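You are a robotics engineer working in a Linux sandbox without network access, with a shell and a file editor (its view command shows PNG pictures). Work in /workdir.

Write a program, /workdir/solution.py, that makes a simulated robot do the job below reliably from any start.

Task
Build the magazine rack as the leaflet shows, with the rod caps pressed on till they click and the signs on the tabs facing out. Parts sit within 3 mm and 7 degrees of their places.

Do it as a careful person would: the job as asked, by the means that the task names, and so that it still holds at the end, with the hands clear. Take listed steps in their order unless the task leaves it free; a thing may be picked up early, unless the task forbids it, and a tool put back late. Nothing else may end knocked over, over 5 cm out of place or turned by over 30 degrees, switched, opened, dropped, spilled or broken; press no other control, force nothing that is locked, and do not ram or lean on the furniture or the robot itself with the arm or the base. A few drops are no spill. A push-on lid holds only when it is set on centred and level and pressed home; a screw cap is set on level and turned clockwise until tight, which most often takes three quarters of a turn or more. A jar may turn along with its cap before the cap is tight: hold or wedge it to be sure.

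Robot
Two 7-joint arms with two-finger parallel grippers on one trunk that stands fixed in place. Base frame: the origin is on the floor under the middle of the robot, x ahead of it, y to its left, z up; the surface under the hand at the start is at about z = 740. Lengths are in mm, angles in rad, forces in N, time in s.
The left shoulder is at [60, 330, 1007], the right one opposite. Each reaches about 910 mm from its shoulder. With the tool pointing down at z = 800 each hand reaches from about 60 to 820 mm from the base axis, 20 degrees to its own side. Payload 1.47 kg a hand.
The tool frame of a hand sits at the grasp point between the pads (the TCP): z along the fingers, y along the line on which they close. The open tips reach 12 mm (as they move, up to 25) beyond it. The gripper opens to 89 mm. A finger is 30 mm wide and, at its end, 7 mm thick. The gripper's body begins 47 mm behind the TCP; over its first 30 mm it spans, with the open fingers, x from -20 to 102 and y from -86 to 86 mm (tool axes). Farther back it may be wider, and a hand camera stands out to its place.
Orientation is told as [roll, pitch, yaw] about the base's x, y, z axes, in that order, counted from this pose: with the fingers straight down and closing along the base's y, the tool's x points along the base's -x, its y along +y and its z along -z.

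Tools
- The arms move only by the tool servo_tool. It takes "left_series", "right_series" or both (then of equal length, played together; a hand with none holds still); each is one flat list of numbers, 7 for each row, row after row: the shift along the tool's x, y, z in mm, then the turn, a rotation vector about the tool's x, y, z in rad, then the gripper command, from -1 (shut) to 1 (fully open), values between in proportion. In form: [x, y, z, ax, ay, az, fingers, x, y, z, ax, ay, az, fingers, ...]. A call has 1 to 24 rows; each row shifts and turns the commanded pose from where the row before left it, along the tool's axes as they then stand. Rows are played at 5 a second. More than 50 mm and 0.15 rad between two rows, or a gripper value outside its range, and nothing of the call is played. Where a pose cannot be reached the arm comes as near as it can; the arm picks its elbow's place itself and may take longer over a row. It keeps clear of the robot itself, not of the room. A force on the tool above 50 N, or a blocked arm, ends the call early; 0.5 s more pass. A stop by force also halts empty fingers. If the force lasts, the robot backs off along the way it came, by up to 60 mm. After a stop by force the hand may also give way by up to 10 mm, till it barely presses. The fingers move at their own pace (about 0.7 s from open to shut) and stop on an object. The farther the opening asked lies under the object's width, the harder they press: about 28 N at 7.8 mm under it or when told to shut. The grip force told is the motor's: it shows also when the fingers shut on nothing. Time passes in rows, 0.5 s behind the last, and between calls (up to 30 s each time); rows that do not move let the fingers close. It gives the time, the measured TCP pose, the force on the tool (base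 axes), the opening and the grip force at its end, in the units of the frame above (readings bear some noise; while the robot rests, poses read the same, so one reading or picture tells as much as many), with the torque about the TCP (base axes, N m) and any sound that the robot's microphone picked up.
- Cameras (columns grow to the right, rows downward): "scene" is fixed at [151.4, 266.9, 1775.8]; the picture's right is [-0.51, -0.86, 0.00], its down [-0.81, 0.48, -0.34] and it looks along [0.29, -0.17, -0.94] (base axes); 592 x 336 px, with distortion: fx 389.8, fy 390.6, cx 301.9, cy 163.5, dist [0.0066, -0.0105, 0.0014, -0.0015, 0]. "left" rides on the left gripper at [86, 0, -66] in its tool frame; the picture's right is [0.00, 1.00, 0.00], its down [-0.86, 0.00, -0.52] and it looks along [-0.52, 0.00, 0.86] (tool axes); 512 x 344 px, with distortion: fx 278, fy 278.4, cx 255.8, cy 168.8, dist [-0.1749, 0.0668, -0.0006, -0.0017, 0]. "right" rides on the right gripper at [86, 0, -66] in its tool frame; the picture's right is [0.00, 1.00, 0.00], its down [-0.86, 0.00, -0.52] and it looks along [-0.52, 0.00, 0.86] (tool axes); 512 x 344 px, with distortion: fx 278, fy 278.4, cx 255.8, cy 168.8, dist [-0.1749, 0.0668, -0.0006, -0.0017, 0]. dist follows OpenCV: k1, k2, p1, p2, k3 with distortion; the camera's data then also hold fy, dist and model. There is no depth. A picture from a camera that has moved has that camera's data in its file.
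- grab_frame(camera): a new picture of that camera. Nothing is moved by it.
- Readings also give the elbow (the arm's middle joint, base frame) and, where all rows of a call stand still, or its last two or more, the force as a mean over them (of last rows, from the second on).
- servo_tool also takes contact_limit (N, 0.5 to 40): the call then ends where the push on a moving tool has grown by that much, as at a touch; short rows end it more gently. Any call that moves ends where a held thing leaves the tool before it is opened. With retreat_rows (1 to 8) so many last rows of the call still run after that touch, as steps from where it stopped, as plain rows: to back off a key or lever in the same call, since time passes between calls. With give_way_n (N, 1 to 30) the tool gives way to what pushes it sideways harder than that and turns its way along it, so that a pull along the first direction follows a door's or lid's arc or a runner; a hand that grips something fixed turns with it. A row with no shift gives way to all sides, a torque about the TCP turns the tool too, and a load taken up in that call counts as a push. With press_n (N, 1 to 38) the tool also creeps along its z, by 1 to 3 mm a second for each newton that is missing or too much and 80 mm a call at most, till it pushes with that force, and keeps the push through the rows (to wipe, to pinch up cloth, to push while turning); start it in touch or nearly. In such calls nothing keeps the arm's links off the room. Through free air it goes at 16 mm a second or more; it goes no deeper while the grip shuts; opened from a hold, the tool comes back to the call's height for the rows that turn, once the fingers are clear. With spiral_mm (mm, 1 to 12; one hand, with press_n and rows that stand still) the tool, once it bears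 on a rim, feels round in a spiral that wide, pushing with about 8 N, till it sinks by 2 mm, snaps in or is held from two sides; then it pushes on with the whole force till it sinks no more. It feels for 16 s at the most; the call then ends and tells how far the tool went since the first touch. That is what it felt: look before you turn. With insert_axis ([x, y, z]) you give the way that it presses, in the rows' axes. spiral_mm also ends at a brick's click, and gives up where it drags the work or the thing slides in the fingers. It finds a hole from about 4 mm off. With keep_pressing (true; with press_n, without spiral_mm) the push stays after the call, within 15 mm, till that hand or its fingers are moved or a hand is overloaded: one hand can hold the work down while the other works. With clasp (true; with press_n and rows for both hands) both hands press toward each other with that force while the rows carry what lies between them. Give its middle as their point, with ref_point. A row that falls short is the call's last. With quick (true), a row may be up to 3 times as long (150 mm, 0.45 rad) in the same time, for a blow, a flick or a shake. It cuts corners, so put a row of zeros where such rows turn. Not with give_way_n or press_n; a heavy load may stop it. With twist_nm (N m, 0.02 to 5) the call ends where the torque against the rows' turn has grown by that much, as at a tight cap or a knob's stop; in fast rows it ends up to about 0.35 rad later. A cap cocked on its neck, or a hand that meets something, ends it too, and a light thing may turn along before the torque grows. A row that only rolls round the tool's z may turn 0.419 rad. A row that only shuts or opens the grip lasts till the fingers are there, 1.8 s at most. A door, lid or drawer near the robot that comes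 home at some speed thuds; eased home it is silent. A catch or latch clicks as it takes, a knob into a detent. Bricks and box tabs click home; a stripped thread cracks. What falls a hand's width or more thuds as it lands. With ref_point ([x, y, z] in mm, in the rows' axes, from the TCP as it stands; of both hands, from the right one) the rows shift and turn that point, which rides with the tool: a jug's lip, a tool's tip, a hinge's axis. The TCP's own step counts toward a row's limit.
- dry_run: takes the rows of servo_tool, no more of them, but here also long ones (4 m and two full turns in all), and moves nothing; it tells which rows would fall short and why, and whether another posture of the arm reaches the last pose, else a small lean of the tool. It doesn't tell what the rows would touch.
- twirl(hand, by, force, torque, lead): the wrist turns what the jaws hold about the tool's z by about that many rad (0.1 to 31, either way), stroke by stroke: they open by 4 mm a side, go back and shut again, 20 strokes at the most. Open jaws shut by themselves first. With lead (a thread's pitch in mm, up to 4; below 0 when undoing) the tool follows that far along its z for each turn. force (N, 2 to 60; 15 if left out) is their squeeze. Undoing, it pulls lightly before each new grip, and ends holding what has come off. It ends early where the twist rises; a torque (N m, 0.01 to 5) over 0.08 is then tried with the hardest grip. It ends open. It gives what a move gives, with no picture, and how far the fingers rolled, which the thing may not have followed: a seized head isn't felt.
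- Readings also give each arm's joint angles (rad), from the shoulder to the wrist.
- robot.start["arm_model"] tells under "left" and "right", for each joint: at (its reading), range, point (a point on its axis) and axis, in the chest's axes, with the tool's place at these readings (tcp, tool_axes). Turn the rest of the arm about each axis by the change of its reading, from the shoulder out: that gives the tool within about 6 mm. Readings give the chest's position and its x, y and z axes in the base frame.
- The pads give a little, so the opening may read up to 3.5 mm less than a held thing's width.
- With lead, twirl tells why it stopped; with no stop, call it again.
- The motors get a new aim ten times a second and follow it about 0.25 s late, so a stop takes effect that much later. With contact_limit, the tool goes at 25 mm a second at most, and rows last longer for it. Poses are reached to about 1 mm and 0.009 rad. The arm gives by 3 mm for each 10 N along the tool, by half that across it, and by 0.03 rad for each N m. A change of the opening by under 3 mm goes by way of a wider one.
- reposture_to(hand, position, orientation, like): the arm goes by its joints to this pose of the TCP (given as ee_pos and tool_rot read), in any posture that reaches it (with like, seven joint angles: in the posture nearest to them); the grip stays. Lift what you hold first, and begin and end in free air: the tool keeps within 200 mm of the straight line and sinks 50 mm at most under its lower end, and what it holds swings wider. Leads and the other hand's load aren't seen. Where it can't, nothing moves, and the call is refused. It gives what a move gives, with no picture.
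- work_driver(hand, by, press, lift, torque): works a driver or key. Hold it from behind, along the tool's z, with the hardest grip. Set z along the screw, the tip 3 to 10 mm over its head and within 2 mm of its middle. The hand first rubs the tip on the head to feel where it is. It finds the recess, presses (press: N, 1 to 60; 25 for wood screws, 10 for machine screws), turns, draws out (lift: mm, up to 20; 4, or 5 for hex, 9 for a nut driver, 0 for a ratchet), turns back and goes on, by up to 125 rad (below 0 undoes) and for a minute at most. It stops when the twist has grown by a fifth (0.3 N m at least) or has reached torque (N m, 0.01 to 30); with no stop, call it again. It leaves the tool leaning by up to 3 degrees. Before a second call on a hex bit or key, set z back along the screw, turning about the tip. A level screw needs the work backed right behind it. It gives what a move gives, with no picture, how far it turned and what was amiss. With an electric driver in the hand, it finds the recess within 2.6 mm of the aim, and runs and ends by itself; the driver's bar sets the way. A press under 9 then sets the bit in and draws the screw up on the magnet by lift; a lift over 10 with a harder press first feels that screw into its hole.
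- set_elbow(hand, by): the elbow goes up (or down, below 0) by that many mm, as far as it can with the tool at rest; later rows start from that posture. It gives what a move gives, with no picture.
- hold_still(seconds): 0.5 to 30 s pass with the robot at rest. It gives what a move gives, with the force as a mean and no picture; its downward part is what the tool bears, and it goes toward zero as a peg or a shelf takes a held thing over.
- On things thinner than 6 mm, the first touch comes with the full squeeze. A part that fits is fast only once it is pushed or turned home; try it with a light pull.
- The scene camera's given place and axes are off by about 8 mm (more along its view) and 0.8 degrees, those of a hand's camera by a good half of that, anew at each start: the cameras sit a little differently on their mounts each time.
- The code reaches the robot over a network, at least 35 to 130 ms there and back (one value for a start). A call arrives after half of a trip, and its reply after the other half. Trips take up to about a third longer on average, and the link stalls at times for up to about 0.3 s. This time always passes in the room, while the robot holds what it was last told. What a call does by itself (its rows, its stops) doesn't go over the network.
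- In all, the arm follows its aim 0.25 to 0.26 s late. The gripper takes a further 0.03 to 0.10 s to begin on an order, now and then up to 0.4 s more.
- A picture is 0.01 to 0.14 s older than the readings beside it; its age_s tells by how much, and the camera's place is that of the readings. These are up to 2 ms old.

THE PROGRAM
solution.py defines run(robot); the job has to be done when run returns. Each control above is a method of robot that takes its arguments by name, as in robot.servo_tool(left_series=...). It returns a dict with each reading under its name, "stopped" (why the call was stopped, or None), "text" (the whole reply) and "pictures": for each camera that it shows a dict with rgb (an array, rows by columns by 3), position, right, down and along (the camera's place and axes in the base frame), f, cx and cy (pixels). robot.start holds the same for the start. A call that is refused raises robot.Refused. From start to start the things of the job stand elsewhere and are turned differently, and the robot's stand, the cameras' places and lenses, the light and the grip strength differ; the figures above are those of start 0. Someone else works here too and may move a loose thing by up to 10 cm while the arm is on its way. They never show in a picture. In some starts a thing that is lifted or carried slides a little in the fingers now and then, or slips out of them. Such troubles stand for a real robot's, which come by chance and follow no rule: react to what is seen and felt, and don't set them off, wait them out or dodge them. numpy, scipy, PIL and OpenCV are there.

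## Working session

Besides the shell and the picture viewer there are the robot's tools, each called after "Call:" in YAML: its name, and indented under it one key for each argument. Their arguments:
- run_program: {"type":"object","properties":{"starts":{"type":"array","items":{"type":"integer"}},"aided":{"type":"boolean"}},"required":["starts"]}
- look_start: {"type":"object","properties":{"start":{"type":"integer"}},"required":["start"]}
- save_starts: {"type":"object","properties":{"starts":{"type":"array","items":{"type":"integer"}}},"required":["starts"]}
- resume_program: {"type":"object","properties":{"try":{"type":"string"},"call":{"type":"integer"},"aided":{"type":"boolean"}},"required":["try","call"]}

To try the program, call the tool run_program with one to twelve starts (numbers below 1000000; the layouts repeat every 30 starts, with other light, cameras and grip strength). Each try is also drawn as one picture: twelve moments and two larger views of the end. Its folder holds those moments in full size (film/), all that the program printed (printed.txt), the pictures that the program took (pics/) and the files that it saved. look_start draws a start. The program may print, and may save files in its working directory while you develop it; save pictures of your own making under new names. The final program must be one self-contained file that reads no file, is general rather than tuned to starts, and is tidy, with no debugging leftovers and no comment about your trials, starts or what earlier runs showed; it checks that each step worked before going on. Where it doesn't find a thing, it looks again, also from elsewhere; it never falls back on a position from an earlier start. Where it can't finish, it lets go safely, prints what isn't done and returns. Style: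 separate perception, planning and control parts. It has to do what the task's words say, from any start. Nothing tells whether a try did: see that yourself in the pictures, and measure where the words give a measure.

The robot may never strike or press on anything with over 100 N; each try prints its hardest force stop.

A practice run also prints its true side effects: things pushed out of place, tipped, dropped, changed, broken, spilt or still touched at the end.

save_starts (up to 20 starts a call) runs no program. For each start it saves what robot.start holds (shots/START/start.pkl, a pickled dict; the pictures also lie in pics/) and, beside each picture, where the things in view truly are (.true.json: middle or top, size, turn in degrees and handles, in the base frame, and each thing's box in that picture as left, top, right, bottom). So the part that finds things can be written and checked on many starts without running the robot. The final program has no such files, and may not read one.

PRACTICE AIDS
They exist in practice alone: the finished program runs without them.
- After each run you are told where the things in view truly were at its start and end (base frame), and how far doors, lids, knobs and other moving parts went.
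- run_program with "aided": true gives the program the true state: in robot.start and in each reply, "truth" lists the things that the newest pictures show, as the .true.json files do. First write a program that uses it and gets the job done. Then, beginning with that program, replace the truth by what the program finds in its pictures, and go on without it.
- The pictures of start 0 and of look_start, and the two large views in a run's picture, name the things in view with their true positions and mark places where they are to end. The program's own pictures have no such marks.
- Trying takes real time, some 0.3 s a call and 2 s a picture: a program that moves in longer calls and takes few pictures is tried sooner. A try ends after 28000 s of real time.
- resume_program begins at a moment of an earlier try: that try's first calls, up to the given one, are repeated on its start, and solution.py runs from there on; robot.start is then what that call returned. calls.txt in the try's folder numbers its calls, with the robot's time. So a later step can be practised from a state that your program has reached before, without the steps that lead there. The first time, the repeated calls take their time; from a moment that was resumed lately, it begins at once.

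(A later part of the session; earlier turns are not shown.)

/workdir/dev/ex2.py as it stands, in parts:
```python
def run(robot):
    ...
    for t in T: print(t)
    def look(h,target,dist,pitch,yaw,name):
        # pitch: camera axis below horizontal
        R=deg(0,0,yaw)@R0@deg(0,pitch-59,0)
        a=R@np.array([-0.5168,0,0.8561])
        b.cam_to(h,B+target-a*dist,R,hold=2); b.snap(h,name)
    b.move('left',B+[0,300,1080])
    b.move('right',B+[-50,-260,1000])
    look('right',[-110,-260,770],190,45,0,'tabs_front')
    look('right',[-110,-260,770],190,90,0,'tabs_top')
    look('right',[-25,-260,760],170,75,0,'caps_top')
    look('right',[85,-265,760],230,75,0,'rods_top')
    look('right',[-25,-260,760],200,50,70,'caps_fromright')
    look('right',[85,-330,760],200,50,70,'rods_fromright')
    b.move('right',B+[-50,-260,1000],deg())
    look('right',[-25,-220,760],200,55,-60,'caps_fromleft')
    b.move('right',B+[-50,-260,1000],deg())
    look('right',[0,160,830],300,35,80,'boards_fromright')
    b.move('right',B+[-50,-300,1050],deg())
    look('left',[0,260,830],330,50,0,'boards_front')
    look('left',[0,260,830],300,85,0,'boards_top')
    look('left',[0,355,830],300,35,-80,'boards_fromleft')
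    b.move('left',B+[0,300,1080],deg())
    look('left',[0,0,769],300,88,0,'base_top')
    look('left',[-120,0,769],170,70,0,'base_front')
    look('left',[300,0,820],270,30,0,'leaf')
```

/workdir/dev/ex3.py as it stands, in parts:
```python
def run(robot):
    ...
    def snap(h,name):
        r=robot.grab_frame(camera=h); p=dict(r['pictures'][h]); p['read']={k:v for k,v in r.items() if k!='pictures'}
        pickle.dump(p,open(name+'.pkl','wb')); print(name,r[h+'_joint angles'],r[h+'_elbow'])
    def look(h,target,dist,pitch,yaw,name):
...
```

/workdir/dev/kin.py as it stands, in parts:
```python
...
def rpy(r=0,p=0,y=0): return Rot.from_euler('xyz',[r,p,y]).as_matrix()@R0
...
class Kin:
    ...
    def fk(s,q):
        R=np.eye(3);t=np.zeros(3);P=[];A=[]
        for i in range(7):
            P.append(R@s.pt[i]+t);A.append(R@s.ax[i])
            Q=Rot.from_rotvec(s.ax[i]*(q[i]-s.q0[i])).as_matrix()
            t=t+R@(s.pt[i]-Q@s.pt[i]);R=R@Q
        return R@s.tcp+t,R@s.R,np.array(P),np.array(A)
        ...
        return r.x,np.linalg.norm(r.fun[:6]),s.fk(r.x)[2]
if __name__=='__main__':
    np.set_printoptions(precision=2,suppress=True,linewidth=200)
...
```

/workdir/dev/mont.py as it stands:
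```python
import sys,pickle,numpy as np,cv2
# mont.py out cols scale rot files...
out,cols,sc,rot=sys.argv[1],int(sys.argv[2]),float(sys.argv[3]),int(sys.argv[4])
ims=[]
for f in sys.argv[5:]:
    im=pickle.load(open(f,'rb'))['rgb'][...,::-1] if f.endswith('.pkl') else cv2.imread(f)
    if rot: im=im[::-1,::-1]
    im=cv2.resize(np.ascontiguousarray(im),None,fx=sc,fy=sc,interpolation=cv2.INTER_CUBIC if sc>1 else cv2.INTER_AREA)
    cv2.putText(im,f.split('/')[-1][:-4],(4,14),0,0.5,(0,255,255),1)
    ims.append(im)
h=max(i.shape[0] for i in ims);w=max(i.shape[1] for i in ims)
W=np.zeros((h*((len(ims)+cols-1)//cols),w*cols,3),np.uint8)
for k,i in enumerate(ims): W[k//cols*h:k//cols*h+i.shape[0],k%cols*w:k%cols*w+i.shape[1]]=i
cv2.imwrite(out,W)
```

```bash
cd /workdir; sed -i "s/p\['read'\]={k:v for k,v in r.items() if k!='pictures'}/p['read']={k:v for k,v in b.last.items() if k!='pictures'}; p['cmd']=b.cmd[h]; p['gtext']=r['text']/; s/print(name,r\[h+'_joint angles'\],r\[h+'_elbow'\])/print(name,b.last[h+'_joint angles'],b.last[h+'_elbow'])/" dev/ex3.py; cat dev/lib0.py dev/ex3.py > solution.py
```

```text
(no output)
```

Call:
run_program:
  starts: [3]
  aided: true

```text
start 3: the program ran to its end; ended at 103 s after 76 calls; force stops 0; side effects: none; picture: runs/007_start3/film.png
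truly, at the start (base frame, mm): end board middle [465.0, 367.0, 829.0], turned -90.0 degrees; divider middle [465.0, 415.0, 811.0], turned -90.0 degrees; divider middle [465.0, 319.0, 811.0], turned -90.0 degrees; divider middle [465.0, 223.0, 811.0], turned -90.0 degrees; end board middle [465.0, 271.0, 829.0], turned -90.0 degrees; tie rod middle [516.0, -205.0, 767.0], turned 0.0 degrees; tie rod middle [586.0, -205.0, 767.0], turned 0.0 degrees; season tab middle [355.0, -231.0, 769.0], turned -90.0 degrees; season tab middle [355.0, -105.0, 769.0], turned -90.0 degrees; season tab middle [355.0, -294.0, 769.0], turned -90.0 degrees; season tab middle [355.0, -168.0, 769.0], turned -90.0 degrees; rod cap middle [440.0, -159.0, 760.0], turned -90.0 degrees; rod cap middle [440.0, -239.0, 760.0], turned -90.0 degrees; rack base middle [465.0, 60.0, 759.0], turned -90.0 degrees; rack project board middle [465.0, 60.0, 754.0], turned -90.0 degrees; rack leaflet middle [784.0, 187.0, 873.0], turned -93.0 degrees
truly, at the end (base frame, mm): end board middle [465.0, 367.0, 829.0], turned -90.0 degrees; divider middle [465.0, 415.0, 811.0], turned -90.0 degrees; divider middle [465.0, 319.0, 811.0], turned -90.0 degrees; divider middle [465.0, 223.0, 811.0], turned -90.0 degrees; end board middle [465.0, 271.0, 829.0], turned -90.0 degrees; tie rod middle [516.0, -205.0, 767.0], turned 0.0 degrees; tie rod middle [586.0, -205.0, 767.0], turned 0.0 degrees; season tab middle [355.0, -231.0, 769.0], turned -90.0 degrees; season tab middle [355.0, -105.0, 769.0], turned -90.0 degrees; season tab middle [355.0, -294.0, 769.0], turned -90.0 degrees; season tab middle [355.0, -168.0, 769.0], turned -90.0 degrees; rod cap middle [440.0, -159.0, 760.0], turned -90.0 degrees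; rod cap middle [440.0, -239.0, 760.0], turned -90.0 degrees; rack base middle [465.0, 60.0, 759.0], turned -90.0 degrees; rack project board middle [465.0, 60.0, 754.0], turned -90.0 degrees
4.4]
right t 73.8 to [ 446.1   60.  1000.7] err [-0.3  0.2  0. ] [ 0.001 -0.002 -0.001] F [1.0, 0.1, 0.4] T [-0.03, 0.0, -0.01] gap 88.9 None
R3 [0.801, 0.049, 0.106, 1.997, -0.48, 0.862, 1.18] [100.8, -278.2, 1294.1]
right t 76.0 to [544.5  74.  987. ] err [ 0.4 -0.1 -0.3] [-0.001 -0.006  0.001] F [-0.1, -0.1, -0.4] T [0.01, -0.01, -0.01] gap 88.9 None
R4 [0.627, 0.557, 0.11, 1.227, -0.073, 1.342, 0.559] [218.8, -207.8, 1230.2]
right t 78.8 to [461.3  53.6 952.2] err [-0.4  0.   0.4] [ 0.002  0.001 -0.001] F [-0.3, 0.3, 0.8] T [-0.01, 0.02, 0.03] gap 88.9 None
R5 [0.461, 0.084, 0.279, 2.114, 0.157, 0.602, -0.424] [120.0, -283.1, 1293.4]
right t 82.8 to [496.9  33.2 997.7] err [-0.1 -0.3 -0.1] [-0.003 -0.     0.   ] F [-0.4, -0.2, -0.3] T [0.0, 0.02, 0.03] gap 88.9 None
R6 [0.654, 0.3, 0.136, 1.585, -0.246, 1.251, 1.559] [164.9, -240.8, 1270.9]
right t 85.8 to [465.  103.9 959.1] err [-0.4  0.3  0.3] [ 0.002 -0.005  0.001] F [0.0, -0.1, 0.1] T [0.02, -0.02, -0.02] gap 88.9 None
Rb0 [0.583, 0.234, 0.164, 1.881, 0.387, 0.775, 2.061] [155.7, -257.9, 1281.6]
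right t 87.8 to [365.  161.3 929.1] err [-0.9 -0.4  0.4] [ 0.002 -0.005  0.001] F [-0.3, -0.5, 0.5] T [0.01, 0.03, 0.02] gap 88.9 None
Rb1 [0.735, 0.192, 0.237, 2.047, 0.349, 0.583, 2.265] [131.3, -251.0, 1287.6]
right t 90.2 to [565.  161.3 929.1] err [-0.5 -0.3  0.6] [ 0.002 -0.005  0.001] F [-0.3, 0.2, -0.9] T [0.01, 0.0, 0.04] gap 88.9 None
Rb2 [0.586, 0.658, 0.147, 1.337, 0.297, 0.897, 2.101] [239.4, -202.1, 1207.7]
right t 92.8 to [ 465. -200. 1000.] err [-0.5  0.9  0.3] [ 0.    -0.007  0.   ] F [-0.1, -0.3, 0.2] T [-0.03, -0.02, -0.02] gap 88.9 None
right t 94.6 to [ 525.  -200.7  914.2] err [0.  1.4 0.8] [ 0.003 -0.002  0.004] F [0.0, -0.3, -0.1] T [-0.04, 0.02, 0.03] gap 88.9 None
Rp0 [0.387, 0.171, -0.003, 1.984, -0.286, 1.107, 2.096] [152.8, -292.3, 1284.6]
right t 96.7 to [ 440.  -190.1  847.8] err [ 1.2 -0.4  1. ] [ 0.002 -0.002  0.001] F [0.6, -0.5, -0.3] T [0.01, 0.0, -0.01] gap 88.9 None
Rp1 [0.403, 0.026, 0.024, 2.372, -0.236, 0.836, 2.164] [116.7, -307.1, 1301.3]
right t 100.5 to [ 473.5 -200.   943.2] err [ 0.6 -0.2  0.4] [ 0.002 -0.001  0.001] F [-0.2, 0.4, 0.9] T [-0.01, 0.04, 0.0] gap 88.9 None
Rp2 [0.482, -0.262, -0.143, 2.468, -0.202, 0.679, 0.48] [41.9, -350.4, 1303.5]
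right t 102.4 to [ 441.9 -200.   839.5] err [1.1 0.5 0.1] [ 0.    -0.005  0.002] F [0.5, 0.3, -0.1] T [0.0, -0.01, -0.02] gap 88.9 None
Rp3 [0.504, -0.01, -0.175, 2.461, -0.007, 0.686, 0.333] [106.2, -314.5, 1300.6]
```

```bash
cd /workdir; D=runs/007_start3; grep -A22 '^Lb1' $D/printed.txt | cut -c1-150 | sed 's/F \[.*gap/gap/'; python3 - <<'E'
import pickle,numpy as np,sys,glob
sys.path.insert(0,'dev')
from kin import *
np.set_printoptions(precision=2,suppress=True,linewidth=200)
st=pickle.load(open('shots/3/start.pkl','rb'))
K={h:Kin(st,h) for h in ('left','right')}
a=np.arcsin(.517);M=np.array([[0,1,0],[-np.cos(a),0,-np.sin(a)],[-np.sin(a),0,np.cos(a)]]).T
for f in sorted(glob.glob('runs/007_start3/[LR]*.pkl')):
    p=pickle.load(open(f,'rb')); n=f.split('/')[-1][:-4]; h='left' if n[0]=='L' else 'right'; r=p['read']
    C=np.array([p['right'],p['down'],p['along']]).T; Rc=C@M.T
    R=rpy(*r[h+'_tool_rot']); fk=K[h].fk(r[h+'_joint angles'])
    t=p['position']-Rc@[86,0,-66]
    print(n,np.array(r[h+'_ee_pos']),'cam-ee',t-r[h+'_ee_pos'],'tool',Rc.T@(t-r[h+'_ee_pos']),'rot mrad',1e3*Rot.from_matrix(Rc@R.T).as_rotvec(),'fk-ee',fk[0]-r[h+'_ee_pos'])
print(p['gtext'])
E
python3 dev/mont.py /tmp/a.png 4 0.95 0 $D/L[0-8].pkl $D/Lb*.pkl $D/G-1.pkl $D/G-0.6.pkl $D/R[bp]*.pkl
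```

```text
Lb1 [0.593, 0.103, -0.387, 1.789, -0.054, 1.379, -0.654] [135.3, 303.1, 1291.3]
left t 38.9 to [ 465.  320. 1000.] err [ 0.1 -0.7 -1.4] [-0.004 -0.005  0.002] gap 88.7 None
left t 39.9 to [ 465.3  320.  1000. ] err [ 0.  -0.8 -1.3] [-0.004 -0.004 -0.   ] gap 88.7 None
left t 41.0 to [ 465.6  320.  1000. ] err [ 0.3 -0.3 -1.4] [-0.004 -0.004 -0.   ] gap 88.7 None
left t 42.0 to [ 465.6  320.3 1000. ] err [ 0.3 -0.6 -1.3] [-0.004 -0.005 -0.   ] gap 88.7 None
left t 43.1 to [ 465.6  320.  1000. ] err [ 0.5 -0.4 -0.1] [-0.004 -0.005 -0.   ] gap 88.7 None
left t 44.1 to [ 464.6  320.  1000. ] err [ 0.  -0.2 -0.1] [-0.004 -0.005 -0.   ] gap 88.7 None
left t 45.1 to [464.6 320.  999.5] err [-0.1 -0.2 -0.7] [-0.004 -0.004 -0.   ] gap 88.7 None
left t 46.2 to [464.6 322.  999.5] err [ 0.  -0.4 -0.7] [-0.004 -0.005 -0.   ] gap 88.7 None
left t 47.2 to [464.6 322.  999.5] err [ 0.  -0.5 -0.7] [-0.004 -0.005 -0.   ] gap 88.7 None
left t 48.3 to [464.6 322.  999.5] err [ 0.  -0.5 -0.7] [-0.004 -0.005 -0.   ] gap 88.7 None
left t 50.0 to [464.6 322.  999.5] err [ 0.  -0.5 -0.7] [-0.004 -0.005 -0.   ] gap 44.3 None
G0 [0.469, -0.264, -0.41, 2.199, -0.108, 1.182, 0.113] [41.8, 361.3, 1300.4]
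left t 51.5 to [464.6 322.  999.5] err [ 0.  -0.5 -0.7] [-0.004 -0.005 -0.   ] gap 31.3 None
G-0.3 [0.469, -0.264, -0.41, 2.199, -0.108, 1.182, 0.113] [41.8, 361.3, 1300.4]
left t 53.2 to [464.6 322.  999.5] err [ 0.  -0.5 -0.7] [-0.004 -0.005 -0.   ] gap 17.2 None
G-0.6 [0.469, -0.264, -0.41, 2.199, -0.108, 1.182, 0.113] [41.8, 361.3, 1300.4]
left t 54.8 to [464.6 322.  999.5] err [ 0.  -0.5 -0.7] [-0.004 -0.005 -0.   ] gap 8.9 None
G-0.8 [0.469, -0.264, -0.41, 2.199, -0.108, 1.182, 0.113] [41.8, 361.3, 1300.4]
left t 56.3 to [464.6 322.  999.5] err [ 0.  -0.5 -0.7] [-0.004 -0.005 -0.   ] gap 0.0 None
G-1 [0.469, -0.264, -0.41, 2.199, -0.108, 1.182, 0.113] [41.8, 361.3, 1300.4]
left t 57.9 to [ 400.  450. 1100.] err [-0.2  0.6 -2.1] [-0.003  0.002 -0.002] gap 89.0 None
rep right 64.2 [ 0.1 -0.2  0.1] [-0.002, 0.0, 1.571] [0.761, 0.171, -0.07, 1.593, 0.01, 1.375, 2.262] [136.9, -261.6, 1285.6] None
L0 [ 445.5   60.  1000.8] cam-ee [-0.01 -0.42  0.51] tool [ 0.21  0.42 -0.46] rot mrad [-1.06 -2.33  0.01] fk-ee [-0.1  -0.75 -0.08]
L1 [549.4  59.4 985.6] cam-ee [-0.52  0.04  0.33] tool [-0.52 -0.04 -0.33] rot mrad [-0.95 -1.65  0.31] fk-ee [-0.51 -0.42  0.27]
L2 [525.7  59.6 923.1] cam-ee [-0.45  0.03  0.43] tool [-0.32 -0.04 -0.54] rot mrad [-1.94 -0.94  0.37] fk-ee [-0.02 -0.21 -0.03]
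L3 [385.2  59.1 922.4] cam-ee [-0.4   0.05  0.54] tool [-0.24 -0.05 -0.63] rot mrad [-1.78 -0.85 -0.03] fk-ee [ 0.26  0.47 -0.08]
L4 [485.8  95.9 997.4] cam-ee [-0.3  -0.12  0.62] tool [-0.13 -0.2  -0.65] rot mrad [-2.16 -0.87 -0.52] fk-ee [ 0.24  0.02 -0.01]
L5 [ 464.8   40.9 1000.7] cam-ee [-0.26  0.35  0.57] tool [ 0.56 -0.26 -0.36] rot mrad [-2.19 -1.63 -1.25] fk-ee [ 0.34 -0.27  0.18]
L6 [506.4  59.8 997. ] cam-ee [-0.5   0.24  0.5 ] tool [-0.39 -0.24 -0.59] rot mrad [-2.88 -0.84 -0.45] fk-ee [ 0.09 -0.07  0.44]
L7 [ 465.6   58.4 1001.2] cam-ee [-0.62 -0.29  0.42] tool [ 0.31  0.66 -0.33] rot mrad [-1.16 -1.52  0.72] fk-ee [0.39 0.13 0.22]
L8 [517.   -2.4 986.7] cam-ee [-0.49 -0.63  0.47] tool [ 0.18  0.78 -0.46] rot mrad [-2.58 -0.26  0.86] fk-ee [ 0.16 -0.12  0.19]
Lb0 [ 478.2  319.7 1031.1] cam-ee [-0.38 -0.03  0.64] tool [-0.18  0.03 -0.72] rot mrad [-1.81 -0.3  -0.42] fk-ee [ 0.02 -0.27 -0.16]
Lb1 [ 527.9  244.  1008.1] cam-ee [-0.72 -0.35  0.16] tool [-0.22  0.77 -0.13] rot mrad [-0.73 -1.17  0.12] fk-ee [-0.17 -0.28  0.19]
R0 [ 465.1   78.9 1000.6] cam-ee [ 0.05 -1.65 -0.72] tool [ 1.16 -0.05  1.37] rot mrad [-1.81 -1.38  1.33] fk-ee [-0.28  0.18 -0.25]
R1 [465.5 -25.1 985.3] cam-ee [-0.42 -1.59 -0.82] tool [1.59 0.43 0.82] rot mrad [-0.98 -0.28  0.49] fk-ee [-0.07  0.17  0.29]
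R2 [497.3  32.9 998.3] cam-ee [-0.12 -1.64 -0.64] tool [0.82 1.34 0.81] rot mrad [-3.22 -1.34  0.18] fk-ee [-0.2   0.24 -0.09]
R3 [ 445.8   60.2 1000.7] cam-ee [ 0.22 -1.65 -0.72] tool [-0.12  1.65  0.74] rot mrad [-1.56  0.27  1.03] fk-ee [ 0.17 -0.19 -0.26]
R4 [544.9  73.9 986.7] cam-ee [ 0.07 -1.23 -0.35] tool [-0.15  1.22  0.35] rot mrad [-0.89 -1.24  1.05] fk-ee [-0.97  0.77  0.33]
R5 [460.9  53.6 952.6] cam-ee [ 0.12 -0.77 -0.68] tool [-0.81  0.49  0.41] rot mrad [-1.51 -1.32  0.64] fk-ee [ 0.08 -0.12 -0.56]
R6 [496.8  32.9 997.6] cam-ee [-0.05 -1.5  -0.55] tool [0.8  1.18 0.72] rot mrad [-1.17 -1.02  0.6 ] fk-ee [-0.13  0.53  0.73]
Rb0 [464.6 104.2 959.4] cam-ee [-0.21 -1.47 -0.96] tool [1.74 0.22 0.28] rot mrad [-1.61  0.26  1.54] fk-ee [0.08 0.26 0.29]
Rb1 [364.1 160.9 929.5] cam-ee [-0.22 -1.78 -1.05] tool [2.05 0.23 0.24] rot mrad [-1.53  0.5   1.56] fk-ee [0.01 0.41 0.91]
Rb2 [564.5 161.  929.7] cam-ee [-0.17 -1.67 -1.14] tool [1.99 0.18 0.36] rot mrad [-1.39  0.58  2.03] fk-ee [-0.46  0.81 -0.09]
Rp0 [ 525.  -199.3  915. ] cam-ee [-0.21 -1.78 -0.93] tool [1.45 0.22 1.38] rot mrad [-1.5  -0.89  0.1 ] fk-ee [-0.09  0.19 -0.27]
Rp1 [ 441.2 -190.5  848.8] cam-ee [ 0.03 -1.27 -0.71] tool [ 1.11 -0.02  0.93] rot mrad [-0.69 -0.96 -0.39] fk-ee [-0.1  -0.05 -0.23]
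Rp2 [ 474.1 -200.2  943.6] cam-ee [ 0.29 -1.26 -0.82] tool [0.05 1.26 0.87] rot mrad [-2.34  1.14 -0.65] fk-ee [-0.13  0.45 -0.51]
Rp3 [ 443.  -199.5  839.6] cam-ee [-0.19 -1.19 -0.63] tool [-0.2   1.19  0.64] rot mrad [-2.52 -1.2   1.04] fk-ee [ 0.02 -0.18 -0.3 ]
taken
```

View /tmp/a.png

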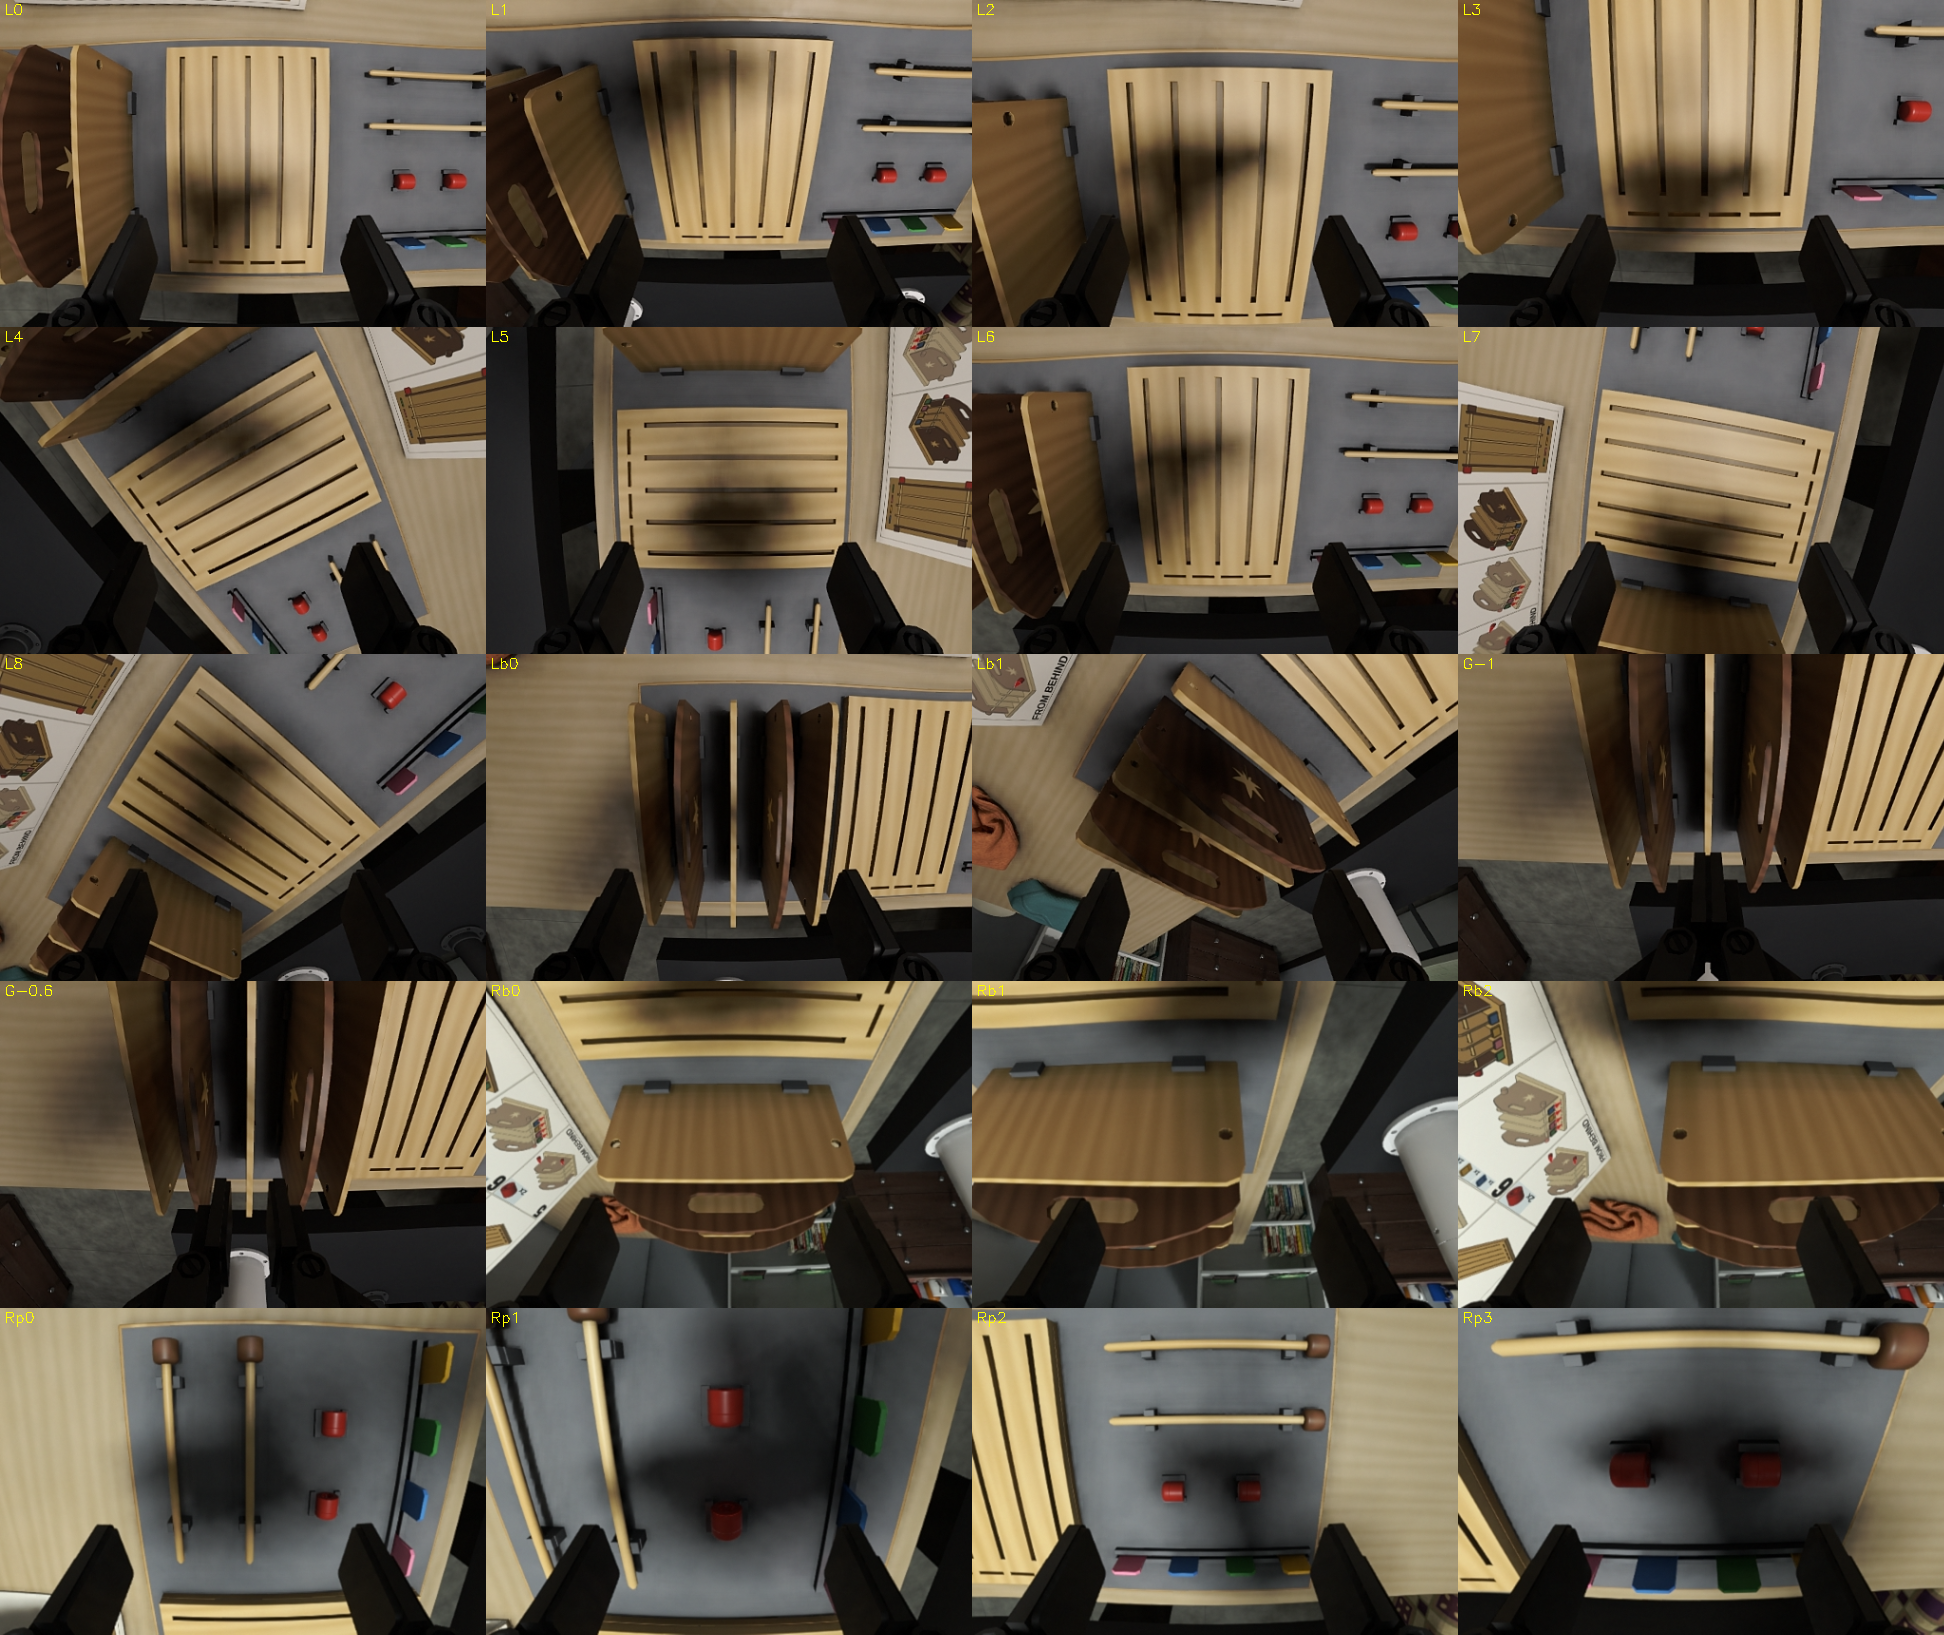

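```bash
cd /workdir; cat > dev/vis0.py <<'E'
import numpy as np, cv2, pickle
from scipy.spatial.transform import Rotation as Rot
from scipy.optimize import least_squares
from scipy import ndimage as ndi
def rv(v): return cv2.Rodrigues(np.asarray(v,float))[0]
class View:
    def __init__(s,pic,mount=None):
        s.pic=pic; s.rgb=pic['rgb'].astype(np.float32); s.grey=s.rgb@np.float32([.5,.4,.1])
        s.R=Rot.from_matrix(np.array([pic['right'],pic['down'],pic['along']]).T).as_matrix(); s.p=np.array(pic['position'],float)
        s.mount=np.zeros(10) if mount is None else mount
    def cam(s,m=None):
        m=s.mount if m is None else m
        return s.p+s.R@m[:3], s.R@rv(m[3:6]*1e-3)
    def project(s,P,m=None):
        m=s.mount if m is None else m
        p,R=s.cam(m); c=(P-p)@R; x=c[...,0]/c[...,2]; y=c[...,1]/c[...,2]
        k1,k2,p1,p2,k3=s.pic['dist']; r=x*x+y*y; k1=k1+m[9]*1e-3
        g=1+r*(k1+r*(k2+r*k3))
        u=x*g+2*p1*x*y+p2*(r+2*x*x); v=y*g+p1*(r+2*y*y)+2*p2*x*y
        f=1+m[6]*1e-3
        return np.stack([s.pic['f']*f*u+s.pic['cx']+m[7],s.pic['fy']*f*v+s.pic['cy']+m[8]],-1)
    def sample(s,img,uv):
        uv=uv.astype(np.float32); sh=uv.shape[:-1]; u=uv.reshape(sh[0],-1,2)
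        o=cv2.remap(img,u[...,0],u[...,1],cv2.INTER_CUBIC,borderMode=cv2.BORDER_REPLICATE)
        return o.reshape(sh+img.shape[2:])
    def ortho(s,o,a,b,na,nb):
        P=np.array(o)+np.arange(na)[None,:,None]*np.array(a)+np.arange(nb)[:,None,None]*np.array(b)
        return s.sample(s.rgb,s.project(P))
def load(f,m=None): return View(pickle.load(open(f,'rb')),m)
def edges(v,P,T,N,reach):
    u=v.project(P); t=v.project(P+T)-u; t/=np.linalg.norm(t,axis=1)[:,None]
    n=np.stack([t[:,1],-t[:,0]],1); n*=np.sign(((v.project(P+N*.5)-u)*n).sum(1))[:,None]
    d=np.arange(-reach-1,reach+1.01,.25)
    prof=sum(v.sample(v.grey,u[:,None]+n[:,None]*d[:,None]+k*t[:,None]) for k in (-1,0,1))/3
    g=-ndi.gaussian_filter1d(prof,2,axis=1,order=1,mode='nearest')*4
    i=np.argmax(g[:,4:-4],1)+4; r=np.arange(len(P)); a,b,c=g[r,i-1],g[r,i],g[r,i+1]
    off=d[i]+.25*.5*(a-c)/np.minimum(a-2*b+c,-1e-6)
    h,w=v.grey.shape
    ok=(b>=a)&(b>=c)&(b>.06*prof.max(1))&(b>2)&(u[:,0]>6)&(u[:,0]<w-6)&(u[:,1]>6)&(u[:,1]<h-6)&~((u[:,1]>215)&(abs(u[:,0]-256)>85))
    return u+n*off[:,None],n,ok
E
cat > dev/cal0.py <<'E'
import sys;sys.path.insert(0,'dev')
from vis0 import *
np.set_printoptions(precision=2,suppress=True,linewidth=200)
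D=sys.argv[1]
v=load(D+'/L0.pkl')
im=v.ortho([465+160,60+115,769],[0,-.25,0],[-.25,0,0],920,1280)
for k in range(-100,101,21): cv2.line(im,(int((115-k+5)*4),0),(int((115-k+5)*4),20),(255,0,0))
for k in range(-150,151,10): cv2.line(im,(0,int((160-k)*4)),(30 if k%50==0 else 15,int((160-k)*4)),(255,0,0))
cv2.imwrite('/tmp/a.png',im[...,::-1])
E
python3 dev/cal0.py runs/007_start3
```

```text
[ WARN:0@0.784] global loadsave.cpp:1063 imwrite_ Unsupported depth image for selected encoder is fallbacked to CV_8U.
```

View /tmp/a.png

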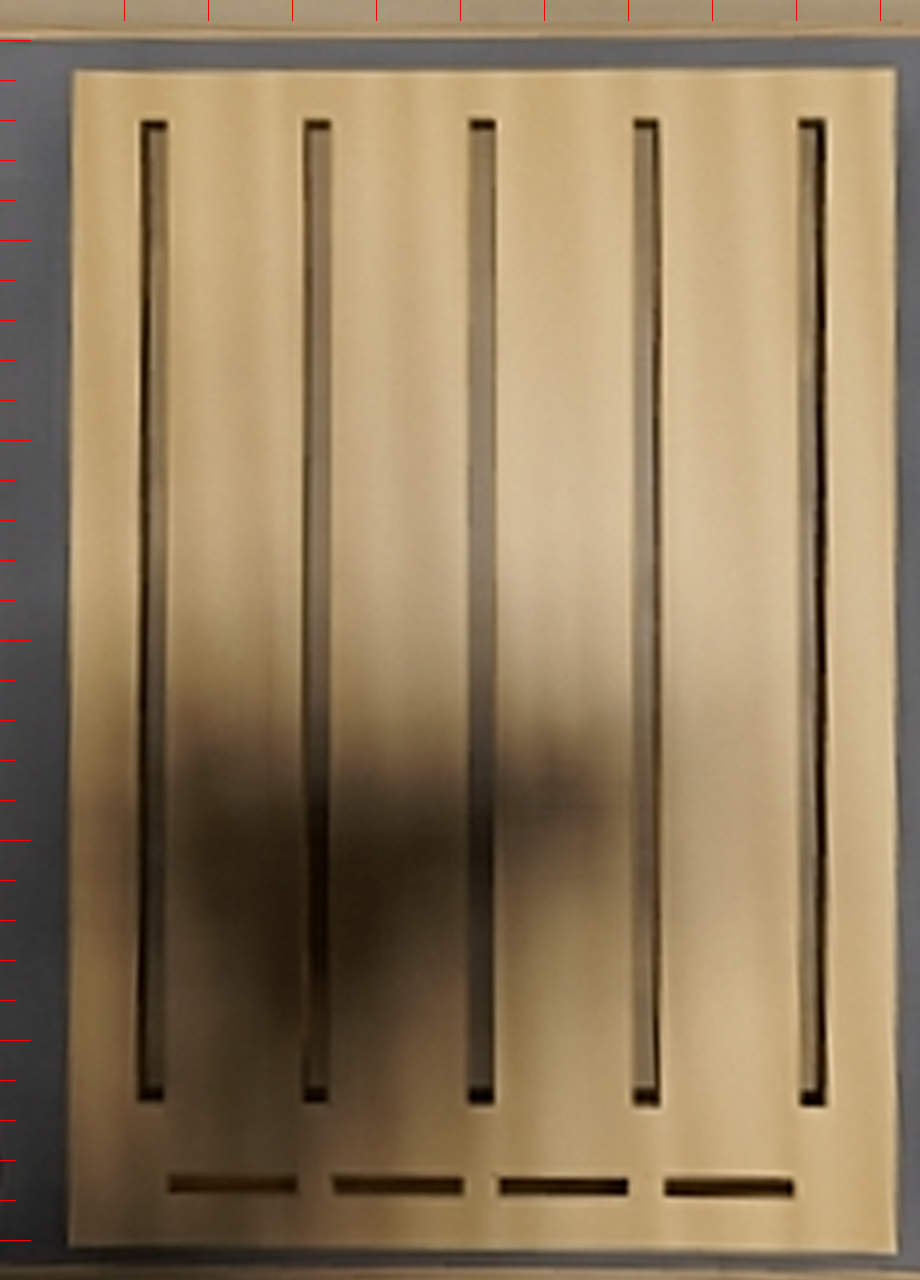

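```bash
cd /workdir; cat > dev/cal1.py <<'E'
import sys;sys.path.insert(0,'dev')
from vis0 import *
import glob
np.set_printoptions(precision=2,suppress=True,linewidth=200)
D=sys.argv[1]
def rect(cx,cy,lx,ly,sgn,nx,ny):
    P=[];T=[];N=[]
    for s in (-1,1):
        for a in np.linspace(-1,1,nx) if nx>1 else [0]: P.append([cx+a*(lx/2-3),cy+s*ly/2,0]);T.append([1,0,0]);N.append([0,s*sgn,0])
        for a in np.linspace(-1,1,ny) if ny>1 else [0]: P.append([cx+s*lx/2,cy+a*(ly/2-3),0]);T.append([0,1,0]);N.append([s*sgn,0,0])
    return np.array([P,T,N],float)
def model(g):
    o=[rect(0,0,300,210,1,40,30)]
    for k in range(-2,3): o.append(rect(g[0],k*g[1],g[2],g[3],-1,20,1))
    for k in range(4): o.append(rect(g[4],(k-1.5)*g[1],g[5],g[6],-1,0,6));o.append(rect(g[4],(k-1.5)*g[1],g[5],g[6],-1,1,0))
    return np.concatenate(o,1)
for H in 'LR':
  V=[load(f) for f in sorted(glob.glob(f'{D}/{H}[0-9].pkl'))]
  for intr in (0,1):
    x=np.r_[np.zeros(10),465,60,769,0,0,0, 12,42,251,7,-134,5,33,0]
    def world(x):
        M=model(x[16:23]);R=rv(x[13:16]*1e-3); return M[0]@R.T+x[10:13],M[1]@R.T,M[2]@R.T
    for reach in (9,6,3,2,2):
        P,T,N=world(x)
        for v in V: v.mount=x[:10].copy()
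        E=[edges(v,P,T,N,reach) for v in V]
        def res(x,parts=False):
            P=world(x)[0]
            r=[(((v.project(P,x[:10])-u)*n).sum(1)+x[23])[ok] for v,(u,n,ok) in zip(V,E)]
            if parts: return r
            return np.r_[np.concatenate(r),x[6:10]*(0.01 if intr and reach<4 else 100),(x[16:23]-[12,42,251,7,-134,5,33])*(.01 if reach<4 else 100),x[23]*.01]
        x=least_squares(res,x,loss='soft_l1',f_scale=.2,max_nfev=12,x_scale='jac').x
    print(H,'mount',x[:10],'base',x[10:16],'geo',x[16:])
    print('  med res',np.array([np.median(abs(r)) for r in res(x,True)]))
    P=world(x)[0];o=[]
    for v,(u,n,ok) in zip(V,E):
        r=least_squares(lambda d:(((v.project(P+d,x[:10])-u)*n).sum(1)+x[23])[ok],np.zeros(3),loss='soft_l1',f_scale=.2)
        o.append(r.x)
    print('  per view shift',*o)
    pickle.dump(x,open(f'{D}/cal_{H}{intr}.pk','wb'))
E
time python3 dev/cal1.py runs/007_start3
```

```text
L mount [ -1.25  -1.58  -7.15   7.03 -10.83  -3.38  -0.    -0.    -0.     0.  ] base [464.56  59.73 769.01  -0.6    0.58   0.62] geo [  12.02   42.09  251.69    7.36 -134.43    4.89   33.3     0.15]
  med res [0.14 0.11 0.1  0.14 0.13 0.12 0.18 0.1  0.18]
  per view shift [ 0.04 -0.2  -0.08] [-0.16  0.14 -0.22] [-0.04  0.04  0.2 ] [-0.11 -0.    0.15] [ 0.15 -0.14  0.22] [0.13 0.12 0.02] [-0.09  0.25 -0.15] [0.09 0.02 0.03] [-0.03 -0.12 -0.25]
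L mount [ -1.28  -1.91  -6.56  12.58 -12.    -3.33  -2.75  -0.36  -1.85   1.23] base [464.62  59.71 769.11  -0.21   0.29   0.57] geo [  11.99   42.11  252.05    7.53 -134.53    5.1    33.43    0.22]
  med res [0.14 0.1  0.09 0.12 0.13 0.11 0.17 0.09 0.16]
  per view shift [ 0.06 -0.21 -0.07] [-0.1   0.14 -0.09] [-0.01  0.04 -0.05] [-0.03  0.    0.12] [ 0.13 -0.12  0.3 ] [0.06 0.1  0.06] [-0.07  0.24 -0.06] [0.03 0.04 0.07] [-0.04 -0.16 -0.15]
R mount [ 2.95  0.94  6.88 -1.52  2.2   6.38 -0.    0.   -0.    0.  ] base [464.98  58.55 768.03  -2.88  -0.48   0.53] geo [  11.98   42.13  252.08    7.58 -134.59    5.21   33.58    0.32]
  med res [0.13 0.11 0.14 0.12 0.09 0.12 0.08]
  per view shift [0.2  0.04 0.02] [-0.07  0.09  0.02] [ 0.03 -0.12 -0.15] [-0.09 -0.09 -0.15] [ 0.06 -0.01  0.03] [-0.22  0.07  0.17] [ 0.08  0.03 -0.  ]
R mount [ 3.36  0.82  8.27  1.64  3.45  6.29 -6.06  0.7  -1.    2.91] base [465.01  58.54 768.18  -2.39  -0.38   0.46] geo [  11.96   42.18  252.52    7.78 -134.74    5.45   33.83    0.4 ]
  med res [0.12 0.12 0.13 0.12 0.1  0.12 0.07]
  per view shift [0.2  0.04 0.1 ] [-0.08  0.06  0.04] [ 0.03 -0.12 -0.1 ] [-0.04 -0.06 -0.08] [0.04 0.01 0.08] [-0.16  0.04 -0.03] [0.08 0.02 0.04]
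real	0m7.133s
user	0m12.795s
sys	0m0.220s
```

```bash
cd /workdir; cat > dev/cal2.py <<'E'
import sys;sys.path.insert(0,'dev')
from vis0 import *
from kin import rpy
import glob
np.set_printoptions(precision=2,suppress=True,linewidth=200)
D=sys.argv[1]
exec(open('dev/cal1.py').read().split("D=sys.argv[1]")[1].split("for H in")[0])
a=np.arcsin(.517);MM=np.array([[0,1,0],[-np.cos(a),0,-np.sin(a)],[-np.sin(a),0,np.cos(a)]]).T
for H,h in (('L','left'),('R','right')):
  for mode in ('ee','cam-bias','mix'):
    V=[load(f) for f in sorted(glob.glob(f'{D}/{H}[0-9].pkl'))]
    Re=[rpy(*v.pic['read'][h+'_tool_rot']) for v in V]; pe=[np.array(v.pic['read'][h+'_ee_pos'])+R@[86,0,-66] for v,R in zip(V,Re)]
    dr=np.array([Rot.from_matrix(v.R@MM.T@R.T).as_rotvec() for v,R in zip(V,Re)]); dp=np.array([v.p-p for v,p in zip(V,pe)])
    if mode=='ee': print(dp.mean(0),dp.std(0),dr.mean(0)*1e3,dr.std(0)*1e3)
    w={'ee':0,'cam-bias':1,'mix':.5}[mode]
    for i,v in enumerate(V): v.p=pe[i]+w*(dp[i]-dp.mean(0)); v.R=rv(w*(dr[i]-dr.mean(0)))@Re[i]@MM
    x=np.r_[np.zeros(10),465,60,769,0,0,0, 12,42,251,7,-134,5,33,0,0]
    def world(x):
        M=model(x[16:23]);R=rv(x[13:16]*1e-3); M[0,:140]+=M[2,:140]*x[24]; return M[0]@R.T+x[10:13],M[1]@R.T,M[2]@R.T
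    for reach in (9,6,3,2,2):
        P,T,N=world(x)
        for v in V: v.mount=x[:10].copy()
        E=[edges(v,P,T,N,reach) for v in V]
        def res(x,parts=False):
            P=world(x)[0]
            r=[(((v.project(P,x[:10])-u)*n).sum(1)+x[23])[ok] for v,(u,n,ok) in zip(V,E)]
            if parts: return r
            return np.r_[np.concatenate(r),x[6:10]*100,(x[16:23]-[12,42,251,7,-134,5,33])*(.01 if reach<4 else 100),(x[17]-42)*100,x[23]*.01,x[24]*(.01 if reach<4 else 100)]
        x=least_squares(res,x,loss='soft_l1',f_scale=.2,max_nfev=12,x_scale='jac').x
    print(H,mode,'mount',x[:6],'base',x[10:16],'geo',x[16:])
    P=world(x)[0];o=[]
    for v,(u,n,ok) in zip(V,E):
        r=least_squares(lambda d:(((v.project(P+d,x[:10])-u)*n).sum(1)+x[23])[ok],np.zeros(3),loss='soft_l1',f_scale=.2)
        o.append(r.x)
    print('  per view shift rms',np.std(o,0))
    pickle.dump((x[:10],dp.mean(0),dr.mean(0)),open(f'{D}/cal_{H}.pk','wb'))
E
python3 dev/cal2.py runs/007_start3
```

```text
[-0.48  0.08  0.54] [0.14 0.31 0.06] [-1.86 -1.21  0.  ] [0.64 0.58 0.63]
L ee mount [-2.33 -1.23 -6.87  8.46 -7.66 -3.24] base [464.82  60.29 768.76  -1.84   0.38   1.29] geo [  12.03   42.    251.39    7.31 -134.28    4.81   33.16    0.13   -0.14]
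  per view shift rms [0.26 0.15 0.12]
L cam-bias mount [-1.68 -1.26 -6.7   7.89 -9.82 -3.38] base [464.65  60.29 768.64   0.98   1.05   0.84] geo [  11.99   42.    251.39    7.4  -134.23    4.96   33.3     0.18   -0.22]
  per view shift rms [0.09 0.14 0.09]
L mix mount [-2.01 -1.2  -6.72  8.35 -8.73 -3.32] base [464.72  60.29 768.64  -0.32   0.61   1.07] geo [  12.01   42.    251.42    7.4  -134.24    4.94   33.28    0.17   -0.21]
  per view shift rms [0.14 0.09 0.1 ]
[-0.08 -1.27 -0.56] [0.19 0.3  0.17] [-1.59 -0.9   0.76] [0.73 0.6  0.37]
R ee mount [ 4.32 -0.71  8.06 -4.81 -1.41 14.58] base [465.04  60.05 768.4    1.16   1.17  -9.04] geo [  11.96   42.    251.65    7.84 -134.19    5.56   33.82    0.45   -0.51]
  per view shift rms [0.15 0.17 0.09]
R cam-bias mount [ 3.33  0.87  7.78 -1.56  1.25  7.44] base [464.79  60.28 768.68  -0.17   0.1   -1.49] geo [  11.98   42.    251.56    7.7  -134.21    5.36   33.65    0.38   -0.41]
  per view shift rms [0.11 0.06 0.11]
R mix mount [ 3.83  0.1   7.91 -3.14 -0.11 11.15] base [464.93  60.16 768.53   0.43   0.78  -5.4 ] geo [  11.97   42.    251.64    7.81 -134.2     5.49   33.77    0.43   -0.48]
  per view shift rms [0.09 0.06 0.07]
```

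```bash
cd /workdir; cat > dev/meas.py <<'E'
import sys;sys.path.insert(0,'dev')
from vis0 import *
from kin import rpy
import glob
np.set_printoptions(precision=2,suppress=True,linewidth=200)
a=np.arcsin(.517);MM=np.array([[0,1,0],[-np.cos(a),0,-np.sin(a)],[-np.sin(a),0,np.cos(a)]]).T
D='runs/007_start3'
for H,h in (('L','left'),('R','right')):
    A=[];b=[];A2=[];b2=[]
    for f in glob.glob(f'{D}/{H}*.pkl'):
        v=load(f);R=rpy(*v.pic['read'][h+'_tool_rot'])
        A.append(np.c_[np.eye(3),R]);b.append(v.p-v.pic['read'][h+'_ee_pos']);b2.append(1e3*Rot.from_matrix(v.R@MM.T@R.T).as_rotvec())
    A=np.concatenate(A)
    for bb in (b,b2):
        bb=np.concatenate(bb);W=np.c_[np.zeros((1,5)),[[10]]]; t=[-660] if bb.std()>10 else [0]
        x=np.linalg.lstsq(np.r_[A,W],np.r_[bb,t],rcond=None)[0]; print(H,x,(A@x-bb).std())
def L(n,D=D):
    m={'L':[-1.25,-1.58,-7.15,7.03,-10.83,-3.38],'R':[2.95,0.94,6.88,-1.52,2.2,6.38]}
    H='R' if (n[0]!='L' and not n.startswith('boards_t')) else 'L'
    v=load(f'{D}/{n}.pkl',np.r_[m[H],0,0,0,0]); v.p=v.p+({'L':[.44,.27,0],'R':[0,1.45,.97]}[H]); return v
def grid(v,o,a,b,ra,rb,s,gam=0.6,st=10):
    a=np.array(a,float);b=np.array(b,float)
    im=v.ortho(np.array(o)+a*ra[0]+b*rb[0],a/s,b/s,int((ra[1]-ra[0])*s),int((rb[1]-rb[0])*s))
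    im=np.ascontiguousarray((255*(np.clip(im,0,255)/255)**gam).astype(np.uint8)[...,::-1])
    for i in range(-400,401,st):
        for j in range(-400,401,st):
            x,y=int((i-ra[0])*s),int((j-rb[0])*s)
            if 0<=x<im.shape[1] and 0<=y<im.shape[0]:
                cv2.circle(im,(x,y),1,(255,255,0),-1)
                if y<st*s and i%(2*st)==0: cv2.putText(im,str(i),(x,12),0,.4,(0,255,0))
                if x<st*s and j%(2*st)==0: cv2.putText(im,str(j),(0,y),0,.4,(0,255,0))
    return im
def pack(rows,f='/tmp/a.png'):
    R=[]
    for r in rows:
        h=max(i.shape[0] for i in r); R.append(np.hstack([np.pad(i,((0,h-i.shape[0]),(0,6),(0,0))) for i in r]))
    w=max(i.shape[1] for i in R); cv2.imwrite(f,np.vstack([np.pad(i,((0,6),(0,w-i.shape[1]),(0,0))) for i in R]))
if __name__=='__main__':
  pack([[grid(L('Rb1'),[465,220,749],[1,0,0],[0,0,-1],(-135,-85),(-135,-65),7),grid(L('Rb2'),[465,220,749],[1,0,0],[0,0,-1],(85,135),(-135,-65),7),grid(L('Rb0'),[465,268,749],[1,0,0],[0,0,-1],(-135,135),(-170,-70),4)],
      [grid(L('Rp2'),[465,60,767],[0,-1,0],[-1,0,0],(150,380),(-70,-30),7)],
      [grid(L('Rp3'),[465,60,767],[0,-1,0],[-1,0,0],(150,380),(-70,-30),7)],
      [grid(L('Rp1'),[465,60,760],[0,-1,0],[-1,0,0],(280,320),(0,50),7),grid(L('Rp3'),[465,60,760],[0,-1,0],[-1,0,0],(200,240),(0,50),7),grid(L('Rp1'),[465,60,753],[0,-1,0],[-1,0,0],(200,240),(0,50),7),
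       grid(L('tabs_front','runs/005_start3'),[353,60,749],[0,-1,0],[0,0,-1],(200,320),(-45,5),7)]])
E
python3 dev/meas.py
```

```text
L [ -0.68   0.17   0.47  86.27   0.14 -66.  ] 0.16610217070027208
L [-1.65 -1.41  0.01 -0.18 -0.38  0.  ] 0.5903524686241681
R [ -0.23  -1.2   -0.71  86.32  -0.07 -66.  ] 0.1894335363991651
R [-1.42 -0.78  0.82 -0.55 -0.04  0.02] 0.7073936697417047
```

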